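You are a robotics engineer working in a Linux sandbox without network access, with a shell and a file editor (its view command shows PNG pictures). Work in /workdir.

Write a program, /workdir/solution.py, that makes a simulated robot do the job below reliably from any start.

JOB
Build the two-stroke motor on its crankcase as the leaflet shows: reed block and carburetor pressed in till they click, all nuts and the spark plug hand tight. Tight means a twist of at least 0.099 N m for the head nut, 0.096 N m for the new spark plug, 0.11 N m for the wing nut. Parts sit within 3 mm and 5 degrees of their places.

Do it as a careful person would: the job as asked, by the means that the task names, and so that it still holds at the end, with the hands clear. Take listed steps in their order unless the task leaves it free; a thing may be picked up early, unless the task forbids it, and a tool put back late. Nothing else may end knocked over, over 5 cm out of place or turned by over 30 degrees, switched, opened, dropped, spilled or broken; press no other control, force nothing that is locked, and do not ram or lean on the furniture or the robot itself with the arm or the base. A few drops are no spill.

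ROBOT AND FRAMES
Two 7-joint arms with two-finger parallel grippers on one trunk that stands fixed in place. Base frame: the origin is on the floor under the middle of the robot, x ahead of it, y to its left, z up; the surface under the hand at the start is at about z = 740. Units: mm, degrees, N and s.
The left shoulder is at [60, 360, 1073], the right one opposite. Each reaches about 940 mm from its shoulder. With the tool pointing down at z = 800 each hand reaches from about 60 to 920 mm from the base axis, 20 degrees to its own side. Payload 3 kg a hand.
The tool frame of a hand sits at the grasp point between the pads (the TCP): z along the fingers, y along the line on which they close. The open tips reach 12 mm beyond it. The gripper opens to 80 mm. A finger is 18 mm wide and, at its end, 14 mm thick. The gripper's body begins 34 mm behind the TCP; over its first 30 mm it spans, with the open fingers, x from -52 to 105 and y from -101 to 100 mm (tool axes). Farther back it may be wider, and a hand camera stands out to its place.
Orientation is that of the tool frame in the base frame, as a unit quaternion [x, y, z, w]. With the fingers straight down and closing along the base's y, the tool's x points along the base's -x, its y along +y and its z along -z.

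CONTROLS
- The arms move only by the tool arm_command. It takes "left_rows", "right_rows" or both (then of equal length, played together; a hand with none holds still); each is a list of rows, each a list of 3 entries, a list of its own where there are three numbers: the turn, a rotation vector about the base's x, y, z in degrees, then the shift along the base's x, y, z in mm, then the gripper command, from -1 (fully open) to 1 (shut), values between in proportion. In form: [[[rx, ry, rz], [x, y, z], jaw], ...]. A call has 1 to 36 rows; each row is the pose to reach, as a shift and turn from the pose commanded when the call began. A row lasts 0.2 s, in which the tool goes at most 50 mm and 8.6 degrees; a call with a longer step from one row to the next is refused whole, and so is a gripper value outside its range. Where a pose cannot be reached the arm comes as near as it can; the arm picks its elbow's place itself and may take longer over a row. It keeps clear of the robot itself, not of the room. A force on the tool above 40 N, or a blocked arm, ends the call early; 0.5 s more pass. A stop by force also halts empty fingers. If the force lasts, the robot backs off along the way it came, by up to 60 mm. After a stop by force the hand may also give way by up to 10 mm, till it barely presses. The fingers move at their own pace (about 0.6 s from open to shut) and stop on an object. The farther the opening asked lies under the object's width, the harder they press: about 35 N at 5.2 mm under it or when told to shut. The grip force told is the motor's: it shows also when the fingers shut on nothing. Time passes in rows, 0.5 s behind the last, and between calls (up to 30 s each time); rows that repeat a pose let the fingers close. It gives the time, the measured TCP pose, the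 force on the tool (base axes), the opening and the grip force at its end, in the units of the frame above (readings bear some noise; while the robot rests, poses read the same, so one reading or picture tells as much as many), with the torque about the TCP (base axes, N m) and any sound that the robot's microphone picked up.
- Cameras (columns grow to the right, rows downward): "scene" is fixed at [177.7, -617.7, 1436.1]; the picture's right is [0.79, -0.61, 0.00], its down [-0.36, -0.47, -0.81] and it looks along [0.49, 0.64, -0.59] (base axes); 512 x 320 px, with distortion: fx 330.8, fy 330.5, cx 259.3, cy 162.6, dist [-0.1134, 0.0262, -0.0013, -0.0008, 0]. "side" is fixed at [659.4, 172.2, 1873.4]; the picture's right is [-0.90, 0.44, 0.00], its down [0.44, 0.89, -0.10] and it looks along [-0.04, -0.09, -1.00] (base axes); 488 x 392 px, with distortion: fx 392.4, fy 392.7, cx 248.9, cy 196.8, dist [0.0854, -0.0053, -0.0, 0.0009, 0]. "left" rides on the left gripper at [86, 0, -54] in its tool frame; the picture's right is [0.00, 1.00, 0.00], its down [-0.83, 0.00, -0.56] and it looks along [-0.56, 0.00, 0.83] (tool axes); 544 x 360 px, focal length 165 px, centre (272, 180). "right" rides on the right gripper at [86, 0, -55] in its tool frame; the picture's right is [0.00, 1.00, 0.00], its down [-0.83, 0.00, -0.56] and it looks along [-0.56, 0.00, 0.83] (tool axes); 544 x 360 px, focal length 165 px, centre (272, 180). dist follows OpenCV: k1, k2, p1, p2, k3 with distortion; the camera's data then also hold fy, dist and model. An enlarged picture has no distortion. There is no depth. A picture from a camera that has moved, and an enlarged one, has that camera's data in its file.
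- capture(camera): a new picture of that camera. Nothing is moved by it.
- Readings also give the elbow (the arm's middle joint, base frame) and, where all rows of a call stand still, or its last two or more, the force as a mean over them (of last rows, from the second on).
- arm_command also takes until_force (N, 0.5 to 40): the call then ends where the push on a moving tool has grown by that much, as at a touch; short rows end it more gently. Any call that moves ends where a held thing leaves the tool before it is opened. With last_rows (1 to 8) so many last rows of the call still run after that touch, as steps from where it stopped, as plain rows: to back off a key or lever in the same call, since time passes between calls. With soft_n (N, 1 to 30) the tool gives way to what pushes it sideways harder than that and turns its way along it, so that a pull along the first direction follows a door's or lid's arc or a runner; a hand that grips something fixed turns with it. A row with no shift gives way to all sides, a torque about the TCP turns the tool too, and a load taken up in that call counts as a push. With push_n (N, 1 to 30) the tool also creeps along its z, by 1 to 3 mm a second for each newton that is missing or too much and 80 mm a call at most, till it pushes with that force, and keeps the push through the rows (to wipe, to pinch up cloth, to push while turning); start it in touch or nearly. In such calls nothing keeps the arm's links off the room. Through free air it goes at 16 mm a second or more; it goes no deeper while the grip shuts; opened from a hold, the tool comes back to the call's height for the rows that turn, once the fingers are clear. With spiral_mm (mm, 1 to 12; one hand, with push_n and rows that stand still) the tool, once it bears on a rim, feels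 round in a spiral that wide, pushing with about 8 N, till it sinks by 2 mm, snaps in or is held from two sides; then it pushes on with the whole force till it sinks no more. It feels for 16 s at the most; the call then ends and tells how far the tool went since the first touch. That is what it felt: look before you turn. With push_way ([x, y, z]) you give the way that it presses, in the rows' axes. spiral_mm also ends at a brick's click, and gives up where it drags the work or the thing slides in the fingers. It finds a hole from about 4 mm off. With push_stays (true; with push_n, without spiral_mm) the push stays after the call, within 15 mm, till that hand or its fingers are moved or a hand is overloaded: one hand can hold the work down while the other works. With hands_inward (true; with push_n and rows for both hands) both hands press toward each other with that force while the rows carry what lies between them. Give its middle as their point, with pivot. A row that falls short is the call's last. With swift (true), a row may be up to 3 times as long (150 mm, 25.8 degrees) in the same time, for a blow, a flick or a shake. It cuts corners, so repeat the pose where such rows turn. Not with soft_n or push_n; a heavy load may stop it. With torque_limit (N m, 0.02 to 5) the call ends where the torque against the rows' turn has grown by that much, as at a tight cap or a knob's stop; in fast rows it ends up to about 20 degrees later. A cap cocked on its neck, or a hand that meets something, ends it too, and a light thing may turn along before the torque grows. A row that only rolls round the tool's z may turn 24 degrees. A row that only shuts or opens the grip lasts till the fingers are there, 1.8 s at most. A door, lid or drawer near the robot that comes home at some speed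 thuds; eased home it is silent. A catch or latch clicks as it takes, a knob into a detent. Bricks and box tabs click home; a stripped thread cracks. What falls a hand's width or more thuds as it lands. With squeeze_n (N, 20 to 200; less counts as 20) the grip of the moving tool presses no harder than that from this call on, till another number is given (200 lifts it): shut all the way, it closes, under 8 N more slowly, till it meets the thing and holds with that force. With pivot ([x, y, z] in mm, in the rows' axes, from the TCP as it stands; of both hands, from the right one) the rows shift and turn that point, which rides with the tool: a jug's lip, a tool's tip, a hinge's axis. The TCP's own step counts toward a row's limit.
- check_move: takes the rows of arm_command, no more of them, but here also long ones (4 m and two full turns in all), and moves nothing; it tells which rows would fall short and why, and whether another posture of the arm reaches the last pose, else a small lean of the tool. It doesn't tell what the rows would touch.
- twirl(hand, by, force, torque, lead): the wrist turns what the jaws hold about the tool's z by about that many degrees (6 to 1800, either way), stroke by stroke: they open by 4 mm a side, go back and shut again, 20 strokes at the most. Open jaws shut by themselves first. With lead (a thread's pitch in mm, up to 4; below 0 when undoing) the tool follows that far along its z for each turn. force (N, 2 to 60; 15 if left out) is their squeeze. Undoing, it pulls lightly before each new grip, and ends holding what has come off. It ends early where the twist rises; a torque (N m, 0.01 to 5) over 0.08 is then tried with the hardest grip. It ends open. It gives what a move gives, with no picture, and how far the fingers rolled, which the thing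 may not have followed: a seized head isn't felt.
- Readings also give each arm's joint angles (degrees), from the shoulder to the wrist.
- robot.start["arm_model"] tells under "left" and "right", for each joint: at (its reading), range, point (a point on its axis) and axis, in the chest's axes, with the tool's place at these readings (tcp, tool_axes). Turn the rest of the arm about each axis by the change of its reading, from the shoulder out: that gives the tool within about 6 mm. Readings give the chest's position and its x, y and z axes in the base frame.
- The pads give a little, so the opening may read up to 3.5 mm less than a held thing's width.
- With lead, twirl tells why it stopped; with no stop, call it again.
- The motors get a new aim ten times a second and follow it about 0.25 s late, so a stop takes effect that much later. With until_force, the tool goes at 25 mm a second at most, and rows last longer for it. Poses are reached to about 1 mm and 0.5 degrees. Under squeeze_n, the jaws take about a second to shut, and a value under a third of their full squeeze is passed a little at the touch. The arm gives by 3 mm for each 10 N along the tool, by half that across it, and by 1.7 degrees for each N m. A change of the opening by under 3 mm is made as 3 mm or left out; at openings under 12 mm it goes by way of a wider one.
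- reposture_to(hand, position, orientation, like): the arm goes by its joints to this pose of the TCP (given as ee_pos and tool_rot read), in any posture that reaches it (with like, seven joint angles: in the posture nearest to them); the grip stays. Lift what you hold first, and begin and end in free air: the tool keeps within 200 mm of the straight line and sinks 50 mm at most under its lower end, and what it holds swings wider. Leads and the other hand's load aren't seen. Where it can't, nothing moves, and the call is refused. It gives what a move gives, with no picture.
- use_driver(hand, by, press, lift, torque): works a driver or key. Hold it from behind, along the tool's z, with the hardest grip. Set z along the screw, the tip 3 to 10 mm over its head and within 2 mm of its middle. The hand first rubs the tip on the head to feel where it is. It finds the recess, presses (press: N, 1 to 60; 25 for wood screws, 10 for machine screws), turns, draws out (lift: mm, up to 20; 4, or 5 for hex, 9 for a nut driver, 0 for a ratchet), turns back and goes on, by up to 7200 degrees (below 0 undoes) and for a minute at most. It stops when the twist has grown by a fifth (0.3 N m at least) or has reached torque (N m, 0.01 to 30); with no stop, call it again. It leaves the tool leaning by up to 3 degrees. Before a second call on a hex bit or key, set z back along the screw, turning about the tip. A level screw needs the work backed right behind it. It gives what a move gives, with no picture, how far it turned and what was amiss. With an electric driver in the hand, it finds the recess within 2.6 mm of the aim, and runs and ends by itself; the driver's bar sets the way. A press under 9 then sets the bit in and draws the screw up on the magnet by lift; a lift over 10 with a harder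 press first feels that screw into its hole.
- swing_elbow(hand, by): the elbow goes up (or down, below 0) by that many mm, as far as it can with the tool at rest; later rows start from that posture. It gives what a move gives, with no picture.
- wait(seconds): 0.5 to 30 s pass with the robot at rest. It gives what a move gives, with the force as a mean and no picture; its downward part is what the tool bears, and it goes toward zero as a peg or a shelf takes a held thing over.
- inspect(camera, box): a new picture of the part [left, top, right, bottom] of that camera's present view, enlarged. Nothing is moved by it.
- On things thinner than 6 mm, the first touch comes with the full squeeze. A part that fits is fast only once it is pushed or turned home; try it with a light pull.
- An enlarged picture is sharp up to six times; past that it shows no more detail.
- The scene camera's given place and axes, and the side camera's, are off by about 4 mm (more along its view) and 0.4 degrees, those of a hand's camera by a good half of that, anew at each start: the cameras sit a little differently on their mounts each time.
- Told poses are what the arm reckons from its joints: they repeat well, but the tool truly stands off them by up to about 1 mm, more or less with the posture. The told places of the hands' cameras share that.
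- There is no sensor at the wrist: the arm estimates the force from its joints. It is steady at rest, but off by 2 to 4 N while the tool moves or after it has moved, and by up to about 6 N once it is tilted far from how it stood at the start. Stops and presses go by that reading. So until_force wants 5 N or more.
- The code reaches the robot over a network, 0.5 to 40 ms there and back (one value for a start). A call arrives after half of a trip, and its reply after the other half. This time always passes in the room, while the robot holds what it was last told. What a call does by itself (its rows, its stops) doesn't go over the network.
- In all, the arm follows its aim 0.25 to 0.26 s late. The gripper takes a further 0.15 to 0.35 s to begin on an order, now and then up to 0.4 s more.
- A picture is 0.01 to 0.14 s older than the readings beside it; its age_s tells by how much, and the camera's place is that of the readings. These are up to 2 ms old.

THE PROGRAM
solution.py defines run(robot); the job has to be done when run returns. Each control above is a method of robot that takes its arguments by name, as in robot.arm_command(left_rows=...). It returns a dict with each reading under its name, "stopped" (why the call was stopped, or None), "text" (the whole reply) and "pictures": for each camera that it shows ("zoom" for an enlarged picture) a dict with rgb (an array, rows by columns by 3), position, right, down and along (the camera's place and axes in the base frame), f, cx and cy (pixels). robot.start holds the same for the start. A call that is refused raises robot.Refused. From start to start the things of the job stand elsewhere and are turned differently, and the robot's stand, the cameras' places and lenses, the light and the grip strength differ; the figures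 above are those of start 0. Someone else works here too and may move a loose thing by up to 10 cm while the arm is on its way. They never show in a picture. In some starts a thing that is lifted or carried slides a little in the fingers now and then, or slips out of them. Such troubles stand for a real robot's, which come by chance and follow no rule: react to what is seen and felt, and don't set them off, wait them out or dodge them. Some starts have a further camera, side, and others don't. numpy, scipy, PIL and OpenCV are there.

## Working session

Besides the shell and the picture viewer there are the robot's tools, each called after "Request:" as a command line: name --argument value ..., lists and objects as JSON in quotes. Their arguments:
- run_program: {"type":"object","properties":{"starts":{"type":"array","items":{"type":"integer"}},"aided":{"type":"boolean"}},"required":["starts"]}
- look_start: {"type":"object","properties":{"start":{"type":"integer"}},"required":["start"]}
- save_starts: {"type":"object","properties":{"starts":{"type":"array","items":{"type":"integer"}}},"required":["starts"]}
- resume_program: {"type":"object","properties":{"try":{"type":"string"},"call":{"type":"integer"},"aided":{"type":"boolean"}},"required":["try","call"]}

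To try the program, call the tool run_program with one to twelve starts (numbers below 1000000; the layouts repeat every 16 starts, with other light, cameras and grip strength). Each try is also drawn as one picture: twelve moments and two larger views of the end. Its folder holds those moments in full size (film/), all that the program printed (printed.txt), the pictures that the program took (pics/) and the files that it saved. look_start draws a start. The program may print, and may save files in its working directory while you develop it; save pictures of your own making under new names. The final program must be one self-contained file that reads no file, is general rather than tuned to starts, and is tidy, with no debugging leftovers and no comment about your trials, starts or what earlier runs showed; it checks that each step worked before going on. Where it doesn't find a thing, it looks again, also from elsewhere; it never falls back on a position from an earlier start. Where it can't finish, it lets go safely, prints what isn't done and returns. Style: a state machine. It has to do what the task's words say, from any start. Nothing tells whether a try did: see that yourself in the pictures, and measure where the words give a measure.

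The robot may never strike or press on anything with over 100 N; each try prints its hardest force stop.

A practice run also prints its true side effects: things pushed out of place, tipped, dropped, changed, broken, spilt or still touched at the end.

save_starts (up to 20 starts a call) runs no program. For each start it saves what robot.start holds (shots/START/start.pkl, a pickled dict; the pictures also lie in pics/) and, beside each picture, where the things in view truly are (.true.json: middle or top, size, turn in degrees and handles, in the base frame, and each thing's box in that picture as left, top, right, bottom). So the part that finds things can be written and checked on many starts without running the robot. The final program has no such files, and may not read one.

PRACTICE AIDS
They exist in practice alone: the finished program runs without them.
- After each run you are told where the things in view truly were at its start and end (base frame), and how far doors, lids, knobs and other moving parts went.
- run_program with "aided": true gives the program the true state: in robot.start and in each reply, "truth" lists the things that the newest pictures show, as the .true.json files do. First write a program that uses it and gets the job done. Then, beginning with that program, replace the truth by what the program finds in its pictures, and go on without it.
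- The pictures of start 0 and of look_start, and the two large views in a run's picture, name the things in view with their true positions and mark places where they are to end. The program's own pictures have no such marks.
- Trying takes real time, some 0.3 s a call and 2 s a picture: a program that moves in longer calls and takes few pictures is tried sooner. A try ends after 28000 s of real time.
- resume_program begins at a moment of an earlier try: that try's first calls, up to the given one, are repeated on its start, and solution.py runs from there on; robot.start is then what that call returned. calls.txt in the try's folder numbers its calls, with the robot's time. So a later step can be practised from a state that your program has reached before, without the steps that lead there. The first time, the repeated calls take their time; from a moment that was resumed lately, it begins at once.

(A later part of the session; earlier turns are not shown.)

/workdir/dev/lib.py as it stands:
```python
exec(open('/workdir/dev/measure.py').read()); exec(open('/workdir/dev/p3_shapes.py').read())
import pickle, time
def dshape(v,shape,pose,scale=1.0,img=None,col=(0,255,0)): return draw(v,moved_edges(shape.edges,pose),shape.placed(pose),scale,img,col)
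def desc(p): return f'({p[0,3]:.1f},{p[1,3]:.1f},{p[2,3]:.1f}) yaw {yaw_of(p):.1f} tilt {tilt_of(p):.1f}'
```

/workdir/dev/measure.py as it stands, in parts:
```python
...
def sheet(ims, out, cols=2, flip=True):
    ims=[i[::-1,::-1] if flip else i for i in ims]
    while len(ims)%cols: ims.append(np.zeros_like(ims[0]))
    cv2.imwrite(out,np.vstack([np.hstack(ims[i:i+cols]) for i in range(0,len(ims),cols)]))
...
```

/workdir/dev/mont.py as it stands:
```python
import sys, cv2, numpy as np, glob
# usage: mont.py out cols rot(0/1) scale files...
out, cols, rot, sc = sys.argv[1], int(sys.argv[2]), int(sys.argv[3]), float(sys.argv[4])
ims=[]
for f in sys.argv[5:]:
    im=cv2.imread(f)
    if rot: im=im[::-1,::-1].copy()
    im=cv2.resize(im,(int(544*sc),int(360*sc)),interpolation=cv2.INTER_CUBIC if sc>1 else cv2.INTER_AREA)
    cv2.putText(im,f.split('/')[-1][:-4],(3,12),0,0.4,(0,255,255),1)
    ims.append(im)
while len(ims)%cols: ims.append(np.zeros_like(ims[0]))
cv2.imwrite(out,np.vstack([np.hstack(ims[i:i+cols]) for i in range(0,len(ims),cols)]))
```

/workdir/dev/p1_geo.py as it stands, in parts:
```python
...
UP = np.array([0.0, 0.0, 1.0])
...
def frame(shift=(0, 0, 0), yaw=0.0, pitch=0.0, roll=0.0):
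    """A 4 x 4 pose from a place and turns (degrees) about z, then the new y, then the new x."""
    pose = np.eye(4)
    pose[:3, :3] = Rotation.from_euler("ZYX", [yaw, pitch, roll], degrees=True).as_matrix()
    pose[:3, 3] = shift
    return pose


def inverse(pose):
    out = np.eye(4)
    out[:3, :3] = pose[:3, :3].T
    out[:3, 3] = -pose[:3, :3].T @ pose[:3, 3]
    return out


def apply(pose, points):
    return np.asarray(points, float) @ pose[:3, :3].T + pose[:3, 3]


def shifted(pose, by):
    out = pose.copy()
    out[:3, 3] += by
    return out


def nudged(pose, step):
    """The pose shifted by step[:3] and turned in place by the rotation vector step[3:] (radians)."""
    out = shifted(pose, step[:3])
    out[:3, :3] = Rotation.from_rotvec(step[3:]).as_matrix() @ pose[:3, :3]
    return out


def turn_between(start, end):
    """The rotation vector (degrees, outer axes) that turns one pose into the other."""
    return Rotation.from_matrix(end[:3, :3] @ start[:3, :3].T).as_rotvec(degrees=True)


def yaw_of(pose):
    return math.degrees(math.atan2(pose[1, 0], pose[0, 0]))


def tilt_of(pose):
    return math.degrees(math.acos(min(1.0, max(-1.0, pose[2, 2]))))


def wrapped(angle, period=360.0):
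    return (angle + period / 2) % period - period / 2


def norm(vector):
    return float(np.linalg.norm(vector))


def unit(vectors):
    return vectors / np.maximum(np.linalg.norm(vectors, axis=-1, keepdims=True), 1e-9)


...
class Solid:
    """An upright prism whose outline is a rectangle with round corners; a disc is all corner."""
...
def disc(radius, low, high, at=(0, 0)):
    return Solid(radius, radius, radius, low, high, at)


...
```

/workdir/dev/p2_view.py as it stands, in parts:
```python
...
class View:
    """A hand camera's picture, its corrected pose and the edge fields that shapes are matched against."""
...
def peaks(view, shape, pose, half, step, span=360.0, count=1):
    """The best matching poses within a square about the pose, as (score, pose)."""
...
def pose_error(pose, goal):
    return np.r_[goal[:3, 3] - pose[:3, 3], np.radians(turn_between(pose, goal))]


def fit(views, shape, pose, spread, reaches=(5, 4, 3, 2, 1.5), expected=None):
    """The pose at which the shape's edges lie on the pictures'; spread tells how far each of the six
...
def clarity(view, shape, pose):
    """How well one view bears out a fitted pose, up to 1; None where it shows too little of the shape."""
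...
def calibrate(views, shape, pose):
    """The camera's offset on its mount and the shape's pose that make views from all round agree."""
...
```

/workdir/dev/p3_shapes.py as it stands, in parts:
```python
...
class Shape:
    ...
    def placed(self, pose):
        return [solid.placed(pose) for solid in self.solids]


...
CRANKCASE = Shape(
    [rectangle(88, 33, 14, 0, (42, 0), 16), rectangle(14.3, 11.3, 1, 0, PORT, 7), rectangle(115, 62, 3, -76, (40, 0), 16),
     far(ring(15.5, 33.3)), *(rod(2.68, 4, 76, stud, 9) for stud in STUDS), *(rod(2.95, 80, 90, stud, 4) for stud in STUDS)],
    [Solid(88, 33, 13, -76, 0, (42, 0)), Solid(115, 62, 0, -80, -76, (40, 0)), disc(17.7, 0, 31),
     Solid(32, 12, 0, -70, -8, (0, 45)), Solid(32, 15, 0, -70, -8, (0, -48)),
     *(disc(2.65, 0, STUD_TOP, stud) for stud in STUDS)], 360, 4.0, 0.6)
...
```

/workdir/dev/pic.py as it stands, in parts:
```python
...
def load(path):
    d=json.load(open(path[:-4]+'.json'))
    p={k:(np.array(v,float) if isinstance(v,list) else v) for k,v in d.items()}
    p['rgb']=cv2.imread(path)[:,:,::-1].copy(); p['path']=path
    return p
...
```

```bash
cd /workdir; F=($(ls runs/005_start0/pics/*_zoom.png)); echo ${#F[@]}; python dev/mont.py pics/m.png 4 1 0.8 ${F[0]} ${F[3]} ${F[11]} ${F[13]} ${F[15]} ${F[17]} ${F[19]} ${F[21]} ${F[23]} ${F[25]} ${F[37]} ${F[41]} ${F[45]} ${F[49]} ${F[58]} ${F[61]}; python - <<E
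import pickle
d=pickle.load(open('/workdir/shots/0/start.pkl','rb'))
print(d.keys()); print(d['arm_model']['left']); print(d['arm_model']['right'])
E
```

```text
65
dict_keys(['stopped', 'text', 'time', 'left_ee_pos', 'left_tool_rot', 'left_wrist_force', 'left_moment', 'left_finger_gap', 'left_finger_force', 'left_joint angles', 'left_elbow', 'right_ee_pos', 'right_tool_rot', 'right_wrist_force', 'right_moment', 'right_finger_gap', 'right_finger_force', 'right_joint angles', 'right_elbow', 'chest position', 'chest axes', 'pictures', 'arm_model'])
{'at': [8.41, -16.28, 8.05, 130.84, 2.44, 65.27, 15.16], 'range': [[-164.0, 164.0], [-99.0, 99.0], [-164.0, 164.0], [6.0, 174.0], [-164.0, 164.0], [-33.0, 179.0], [-209.0, 119.0]], 'point': [[60.0, 360.0, 0.0], [60.0, 360.0, 0.0], [-27.6, 373.0, 303.3], [48.3, 350.1, 326.2], [417.4, 246.7, 240.7], [417.4, 246.7, 240.7], [502.4, 223.8, 133.7]], 'axis': [[0.0, 0.0, -1.0], [0.1463, 0.9892, 0.0], [0.2773, -0.041, -0.9599], [0.2778, 0.9598, 0.0393], [-0.8772, 0.2368, 0.4178], [0.2609, 0.9654, 0.0006], [-0.0008, -0.0004, 1.0]], 'slides': [False, False, False, False, False, False, False], 'tcp': [502.5, 223.8, 33.7], 'tool_axes': [[-1.0, -0.0006, -0.0008], [-0.0006, 1.0, 0.0004], [0.0008, 0.0004, -1.0]]}
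{'at': [9.0, -0.19, 4.91, 109.7, 0.02, 70.5, 13.86], 'range': [[-164.0, 164.0], [-99.0, 99.0], [-164.0, 164.0], [6.0, 174.0], [-164.0, 164.0], [-33.0, 179.0], [-209.0, 119.0]], 'point': [[60.0, -360.0, 0.0], [60.0, -360.0, 0.0], [59.0, -360.2, 316.0], [139.0, -340.3, 316.3], [517.1, -246.7, 265.8], [517.1, -246.7, 265.8], [602.5, -225.6, 158.8]], 'axis': [[0.0, 0.0, 1.0], [-0.1565, 0.9877, 0.0], [-0.0033, -0.0005, 1.0], [-0.2403, 0.9707, -0.0003], [0.915, 0.2264, -0.3339], [-0.2402, 0.9707, 0.0001], [-0.0001, 0.0, -1.0]], 'slides': [False, False, False, False, False, False, False], 'tcp': [602.5, -225.6, 58.8], 'tool_axes': [[-1.0, -0.0007, 0.0001], [-0.0007, 1.0, 0.0], [-0.0001, 0.0, -1.0]]}
```

View /workdir/pics/m.png

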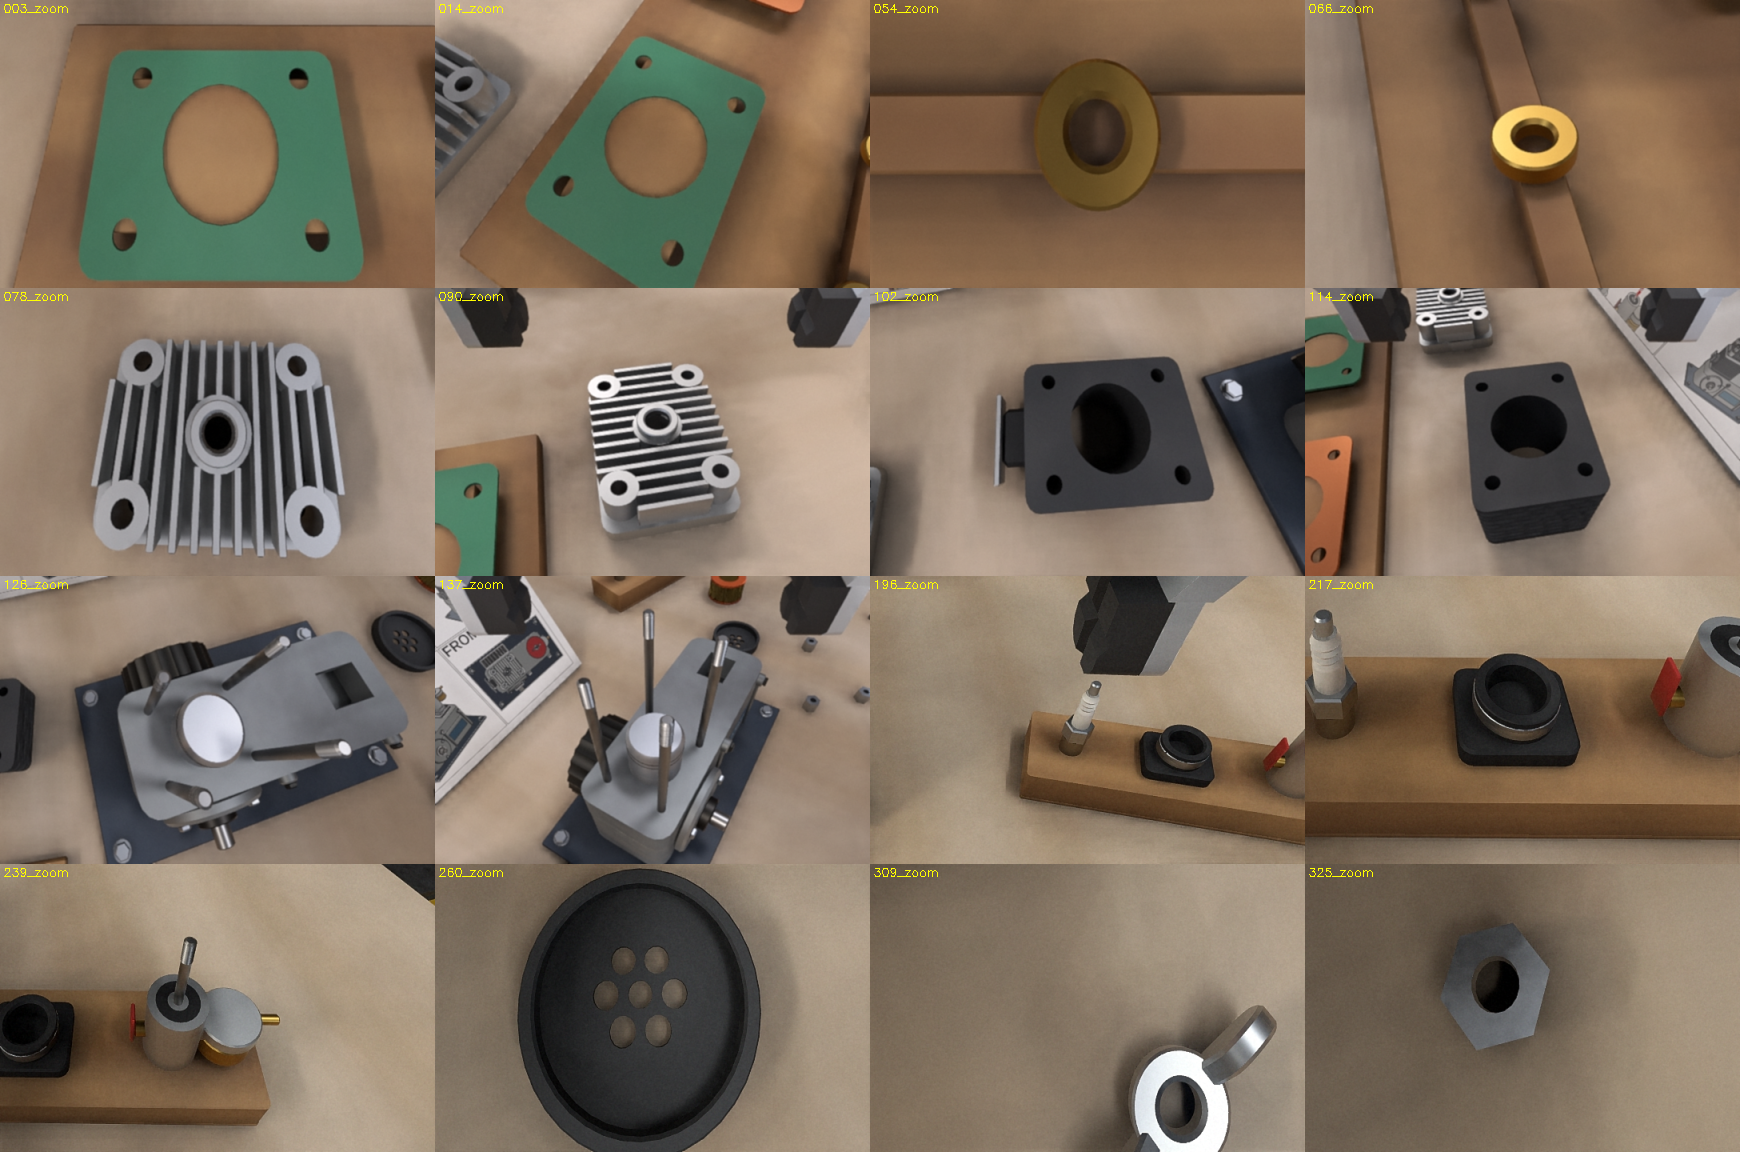

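```bash
cd /workdir; cat > dev/p4_hand.py <<'E'


# ---------------------------------------------------------------- the arms

FULL_GAP = 80.0
TIP = 12.0
WRIST_BACK, WRIST_ASIDE, FULL_STRETCH = 207.0, 88.0, 719.0
ROW_SHIFT, ROW_TURN, ROWS_PER_CALL = 45.0, 8.0, 36
MAX_ZOOM = 6.0

GRIPPER_BODY = [Solid(20, 102, 8, -95, -34), Solid(16, 16, 0, -83, -44, (-36, 0)), Solid(14, 14, 0, -78, -48, (93, 0)),
                Solid(30, 8, 0, -80, -52, (50, 0)), disc(46, -250, -90)]


def finger_solids(gap):
    return [solid for side in (-1, 1) for solid in (Solid(9, 7, 0, -8, TIP, (0, side * (gap / 2 + 7))),
                                                    Solid(10.5, 13, 0, -34, -8, (0, side * (gap / 2 + 13))))]


def between(start, end, share):
    return nudged(start, share * pose_error(start, end))


class Hand:
    """One arm with its gripper and camera."""

    def __init__(self, robot, side):
        self.robot, self.side, self.sign = robot, side, 1 if side == "left" else -1
        self.reading = robot.start
        model = robot.start["arm_model"][side]
        chest = np.array(robot.start["chest axes"], float)
        self.shoulder = np.array(robot.start["chest position"], float) + np.array(model["point"][0]) @ chest
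        self.roll_range = model["range"][-1]
        self.correction = np.eye(4)
        self.first_view = View(robot.start["pictures"][side], self.correction)
        self.mount = inverse(self.pose) @ self.first_view.told
        self.asked_gap = FULL_GAP

    @property
    def pose(self):
        pose = frame(self.reading[self.side + "_ee_pos"])
        pose[:3, :3] = Rotation.from_quat(self.reading[self.side + "_tool_rot"]).as_matrix()
        return pose

    @property
    def gap(self):
        return float(self.reading[self.side + "_finger_gap"])

    @property
    def force(self):
        return np.array(self.reading[self.side + "_wrist_force"], float)

    # What the arm can reach

    def inward(self, place, axis):
        """The direction across the tool's axis in which the wrist joint lies."""
        way = self.shoulder - place
        return unit(way - (way @ axis) * axis)

    def wrist(self, pose):
        return pose[:3, 3] - WRIST_BACK * pose[:3, 2] + WRIST_ASIDE * self.inward(pose[:3, 3], pose[:3, 2])

    def spare_reach(self, pose):
        return FULL_STRETCH - norm(self.wrist(pose) - self.shoulder)

    def roll(self, pose):
        """The angle that the last joint takes at this pose."""
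        inward = self.inward(pose[:3, 3], pose[:3, 2])
        angle = self.sign * math.degrees(math.atan2(inward @ pose[:3, 1], inward @ pose[:3, 0]))
        middle = sum(self.roll_range) / 2
        return middle + wrapped(angle - middle)

    def spare_roll(self, pose):
        roll = self.roll(pose)
        return min(roll - self.roll_range[0], self.roll_range[1] - roll)

    def posed(self, place, axis, roll):
        axis = unit(np.asarray(axis, float))
        inward, pose = self.inward(place, axis), frame(place)
        pose[:3, :3] = np.column_stack([inward, np.cross(axis, inward), axis])
        return pose @ frame(yaw=-self.sign * roll)

    def leaning(self, place, lean, roll):
        """The tool at this place with its fingers leaning away from the shoulder by so many degrees."""
        place = np.asarray(place, float)
        return self.posed(place, -UP - math.tan(math.radians(lean)) * self.inward(place, UP), roll)

    def route(self, start, end, count):
        """Poses from start to end along which the last joint stays within its range."""
        shares = np.arange(1, count + 1) / count
        first, last = self.roll(start), self.roll(end)
        if abs(last - first) < 45:
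            return [between(start, end, share) for share in shares]
        blends = [(1 - share) * start + share * end for share in shares]
        return [self.posed(blend[:3, 3], blend[:3, 2], first + share * (last - first)) for blend, share in zip(blends, shares)]

    # Moving

    def send(self, control, **arguments):
        self.reading = getattr(self.robot, control)(**arguments)
        return self.reading["stopped"]

    def command(self, steps, **options):
        """Plays steps, each a shift and a turn from the present pose; tells why the call stopped, if it did."""
        jaw = float(np.clip(1 - 2 * self.asked_gap / FULL_GAP, -1, 1))
        rows = [[np.degrees(step[3:]).tolist(), step[:3].tolist(), jaw] for step in steps]
        return self.send("arm_command", **{self.side + "_rows": rows}, **options)

    def move(self, *goals, pace=ROW_SHIFT, **options):
        """Goes through the poses at so many mm a row; tells why it stopped short, if it did."""
        poses, start = [], self.pose
        for goal in goals:
            turn = max(norm(turn_between(start, goal)), abs(self.roll(goal) - self.roll(start)))
            count = max(1, math.ceil(norm(goal[:3, 3] - start[:3, 3]) / pace), math.ceil(turn / ROW_TURN))
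            while True:
                leg = self.route(start, goal, count)
                if all(norm(turn_between(a, b)) <= ROW_TURN for a, b in zip([start] + leg, leg)):
                    break
                count += 1
            poses, start = poses + leg, goal
        while poses:
            start = self.pose
            steps = [pose_error(start, pose) for pose in poses[:ROWS_PER_CALL]]
            steps = list(itertools.takewhile(lambda step: norm(step[3:]) < 3.0, steps))
            stop = self.command(steps, **options)
            if stop:
                return stop
            poses = poses[len(steps):]
        return None

    def set_gap(self, gap, **options):
        self.asked_gap = gap
        return self.command([np.zeros(6)], **options)

    # Looking

    def look(self, points, zoom=None):
        """An enlarged picture of the points. At a given zoom it is pieced together from as many as that takes."""
        base = self.first_view
        local = apply(inverse(self.pose @ self.mount @ self.correction), points)
        pixels = np.clip(base.centre + 0.5 + base.focal * local[:, :2] / np.maximum(local[:, 2:], 20), 0, base.size)
        low, high = pixels.min(0), pixels.max(0)
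        zoom = zoom or float(np.clip(np.min(base.size / np.maximum(high - low, 1)), 1.1, MAX_ZOOM))
        tile = base.size / zoom
        counts = np.clip(np.ceil((high - low) / tile - 0.15), 1, int(zoom)).astype(int)
        corner = np.clip((low + high - counts * tile) / 2, 0, base.size - counts * tile)
        boxes = [[corner + tile * (column, row) for column in range(counts[0])] for row in range(counts[1])]
        tiles = [[self.robot.inspect(camera=self.side, box=np.r_[box, box + tile].tolist())["pictures"]["zoom"]
                  for box in row] for row in boxes]
        view = View({**tiles[0][0], "rgb": np.vstack([np.hstack([one["rgb"] for one in row]) for row in tiles])},
                    self.correction)
        view.blockers = [solid.placed(self.pose) for solid in finger_solids(self.gap) + GRIPPER_BODY[:1]]
        return view
E
cat > dev/x_survey.py <<'E'

import pickle, time
def desc(p): return f'({p[0,3]:.2f},{p[1,3]:.2f},{p[2,3]:.2f}) yaw {yaw_of(p):.2f} tilt {tilt_of(p):.1f}'
def keep(v): return dict(rgb=v.rgb.astype(np.uint8), position=v.told[:3,3], right=v.told[:3,0], down=v.told[:3,1], along=v.told[:3,2], f=v.focal, cx=v.centre[0]+.5, cy=v.centre[1]+.5, blockers=[(s.half,s.corner,s.pose) for s in v.blockers])
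def run(robot):
    np.set_printoptions(precision=2,suppress=True,linewidth=200)
    H={s:Hand(robot,s) for s in('left','right')}
    c=[]
    for h in H.values():
        for x in (660,780):
            for y in range(-240,241,120):
                c+=[(sc,p,h.first_view) for sc,p in peaks(h.first_view,CRANKCASE,frame((x,y,820),-90),60,4,120)]
    c.sort(key=lambda q:-q[0])
    E=fit([c[0][2]],CRANKCASE,c[0][1],np.array([9,9,1,.01,.01,9]),(3,2,1.5))
    print('engine',desc(E))
    out={'truth':robot.start.get('truth')}
    park=lambda h:h.leaning(h.shoulder+(400,h.sign*40,30),0,0)
    for h in H.values(): print(h.side,h.roll(h.pose),h.reading[h.side+'_joint angles'][-1]); h.move(park(h))
    for h in H.values():
        views=[]
        mid=apply(E,(30,0,30))
        for lean,roll in ((0,0),(0,75),(30,0),(0,-75),(0,-150),(35,-160)):
            p=h.leaning(mid,lean,roll); p=p@frame((0,0,-125))
            while h.spare_reach(p)<15: p=shifted(p,10*h.inward(p[:3,3],UP))
            stop=h.move(p)
            if stop: print(stop)
            print(' roll',round(h.roll(h.pose),1),h.reading[h.side+'_joint angles'], round(norm(h.pose[:3,3]-p[:3,3]),1))
            views.append(h.look(apply(E,[(x,y,z) for x,z in((-50,0),(135,0),(-32,95),(32,95)) for y in(-38,38)])))
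        t=time.time()
        sc,p=peaks(views[0],CRANKCASE,E,14,2,12)[0]
        h.correction,Eh=calibrate(views,CRANKCASE,p)
        print(h.side,round(sc,2),desc(Eh),h.correction[:3,3],turn_between(np.eye(4),h.correction),[round(clarity(v,CRANKCASE,Eh) or 0,2) for v in views],round(time.time()-t,1))
        print('  strays',np.array([v.pose[:3,3]-(v.told@h.correction)[:3,3] for v in views]).ravel())
        out[h.side]=dict(cal=[keep(v) for v in views],correction=h.correction,engine=Eh)
        h.move(shifted(h.pose,(0,0,60)))
        y=E[1,3]+h.sign*250
        eye=np.array([680,y,1120.])
        p=frame(eye,0,180)@frame(pitch=12); p=shifted(p,eye-(p@h.mount)[:3,3])
        print('survey',desc(p),h.spare_reach(p),h.move(p))
        v=h.look(np.array([(x,y+dy,740) for x in(500,950) for dy in(-250,250)]),4)
        print(v.size)
        out[h.side]['survey']=keep(v)
        h.move(park(h))
    pickle.dump(out,open('survey.pkl','wb'))
E
cat dev/p1_geo.py dev/p2_view.py dev/p3_shapes.py dev/p4_hand.py dev/x_survey.py > solution.py; python -c "
import numpy as np
exec(open('solution.py').read())
p=frame((0,0,0),0,180)@frame(pitch=12); print(p)"
```

```text
[[-0.9781476   0.         -0.20791169  0.        ]
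 [ 0.          1.          0.          0.        ]
 [ 0.20791169  0.         -0.9781476   0.        ]
 [ 0.          0.          0.          1.        ]]
```

Request:
run_program --starts '[0]' --aided true

```text
start 0: the program ran to its end; ended at 59 s after 46 calls; force stops 0; side effects: none; picture: runs/007_start0/film.png
truly, at the start (base frame, mm): base gasket middle [676.0, 365.0, 761.0], turned -98.0 degrees; finned cylinder middle [785.0, 240.0, 766.0], turned -101.0 degrees; head gasket middle [659.0, 246.0, 761.0], turned -98.0 degrees; cylinder head middle [776.0, 393.0, 754.0], turned -99.0 degrees; head washer middle [607.0, 390.0, 760.0], turned -98.0 degrees; head washer middle [599.0, 340.0, 760.0], turned -98.0 degrees; head washer middle [592.0, 291.0, 760.0], turned -98.0 degrees; head washer middle [585.0, 241.0, 760.0], turned -98.0 degrees; filter dish middle [754.0, -153.0, 745.0], turned -104.0 degrees; pleated filter middle [804.0, -238.0, 754.0], turned -108.0 degrees; filter cover middle [721.0, -350.0, 745.0], turned -101.0 degrees; head nut middle [603.0, -137.0, 746.0], turned -53.0 degrees; head nut middle [674.0, -187.0, 746.0], turned -42.0 degrees; head nut middle [648.0, -97.0, 746.0], turned -31.0 degrees; head nut middle [614.0, -288.0, 746.0], turned -33.0 degrees; new spark plug middle [929.0, -164.0, 789.0], turned -106.0 degrees
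truly, at the end (base frame, mm): base gasket middle [676.0, 365.0, 761.0], turned -98.0 degrees; finned cylinder middle [785.0, 240.0, 766.0], turned -101.0 degrees; head gasket middle [659.0, 246.0, 761.0], turned -98.0 degrees; cylinder head middle [776.0, 393.0, 754.0], turned -99.0 degrees; head washer middle [607.0, 390.0, 760.0], turned -98.0 degrees; head washer middle [599.0, 340.0, 760.0], turned -98.0 degrees; head washer middle [585.0, 241.0, 760.0], turned -98.0 degrees; filter dish middle [754.0, -153.0, 745.0], turned -104.0 degrees; pleated filter middle [804.0, -238.0, 754.0], turned -108.0 degrees; filter cover middle [721.0, -350.0, 745.0], turned -101.0 degrees; head nut middle [603.0, -137.0, 746.0], turned -53.0 degrees; head nut middle [674.0, -187.0, 746.0], turned -42.0 degrees; head nut middle [648.0, -97.0, 746.0], turned -31.0 degrees; head nut middle [614.0, -288.0, 746.0], turned -33.0 degrees; new spark plug middle [929.0, -164.0, 789.0], turned -106.0 degrees; reed block middle [910.0, -227.0, 766.0], turned -106.0 degrees
engine (736.91,81.60,820.01) yaw -90.50 tilt 0.0
left 17.18489750931218 15.2
right 13.800982309469248 13.9
 roll -0.2 [18.2, 41.5, 9.4, 71.9, -7.0, 67.1, 3.2] 0.7
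 roll 75.1 [26.5, 41.3, -2.9, 71.6, 2.1, 67.3, 74.1] 0.6
 roll -0.2 [15.1, 21.9, 8.7, 118.5, -11.0, 10.0, 8.0] 0.5
 roll -75.4 [8.0, 43.6, 24.3, 71.5, -17.7, 68.6, -67.1] 1.5
 roll -149.7 [1.2, 46.4, 35.4, 71.5, -26.8, 69.7, -137.2] 1.2
 roll -159.9 [-4.4, 24.6, 24.6, 118.9, -51.2, 6.0, -119.8] 0.8
left 0.65 (734.59,80.94,818.75) yaw -89.90 tilt 0.0 [ 1.76 -0.68  0.63] [ 0.2  -0.02 -0.01] [0.75, 0.66, 0.75, 0.76, 0.8, 0.79] 0.4
  strays [-0.2   0.03 -0.11  0.18  0.02 -0.    0.05 -0.08  0.11  0.12  0.17 -0.02 -0.04 -0.14 -0.03 -0.11  0.    0.06]
survey (753.86,331.12,1048.58) yaw 180.00 tilt 168.0 38.5189779096022 None
[1088 1080]
 roll 0.2 [25.9, 54.0, 10.9, 50.3, -9.4, 76.9, 3.5] 0.5
 roll 75.3 [31.2, 53.3, 0.2, 50.6, -0.1, 76.4, 75.2] 1.5
 roll -0.9 [19.5, 29.2, 11.5, 107.1, -15.3, 14.4, 10.0] 1.3
 roll -75.1 [18.6, 55.5, 25.7, 50.7, -21.5, 77.6, -67.6] 0.9
 roll -149.8 [14.6, 57.5, 34.5, 50.5, -28.9, 78.6, -139.9] 1.3
 roll -159.7 [0.9, 32.5, 29.0, 108.1, -52.8, 11.8, -120.9] 1.0
right 0.63 (734.46,80.52,818.96) yaw -89.92 tilt 0.0 [-2.58 -0.12 -4.07] [ 0.07 -0.03 -0.29] [0.71, 0.77, 0.69, 0.74, 0.78, 0.78] 0.4
  strays [-0.2   0.12 -0.07  0.06 -0.08 -0.02  0.07 -0.12  0.05  0.01  0.05 -0.    0.07  0.08  0.03 -0.01 -0.05  0.02]
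survey (752.88,-168.68,1049.71) yaw 180.00 tilt 168.0 16.858246043900863 None
[1088 1080]
```

```bash
cd /workdir; cat > dev/lib2.py <<'E'
exec(open('/workdir/dev/lib.py').read())
exec(open('/workdir/dev/p4_hand.py').read())
def unkeep(d,corr=np.eye(4)):
    v=View(d,corr); v.blockers=[]
    for half,corner,pose in d['blockers']:
        s=Solid(half[0],half[1],corner,-half[2],half[2],pose=pose); v.blockers.append(s)
    return v
E
python - <<'E'
exec(open('/workdir/dev/lib2.py').read())
d=pickle.load(open('runs/007_start0/survey.pkl','rb'))
sheet([cv2.resize(d[h]['survey']['rgb'][:,:,::-1],None,fx=.8,fy=.8,interpolation=cv2.INTER_AREA) for h in('left','right')],'pics/m.png',2)
E
```

```text
(no output)
```

View /workdir/pics/m.png

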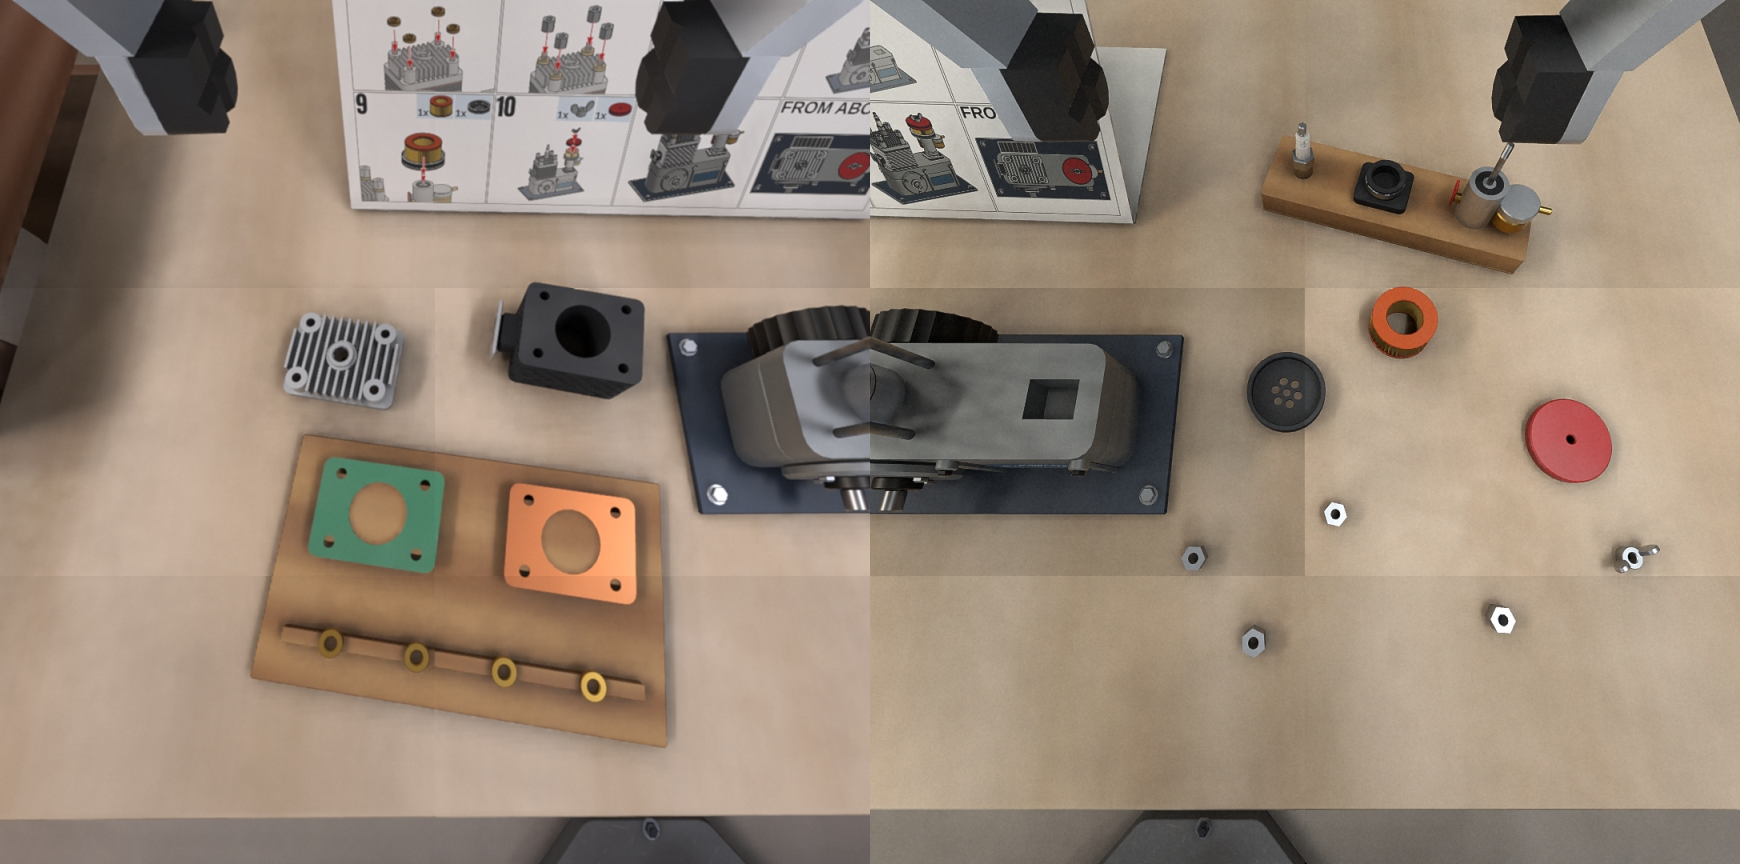

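```bash
cd /workdir; sed -i 's/eye=np.array(\[680,y,1120.\])/eye=np.array([650,y,1120.])/; s/frame(pitch=12)/frame(pitch=7)/; s/print(. roll.,.*$//' dev/x_survey.py; cat dev/p1_geo.py dev/p2_view.py dev/p3_shapes.py dev/p4_hand.py dev/x_survey.py > solution.py
```

```text
(no output)
```

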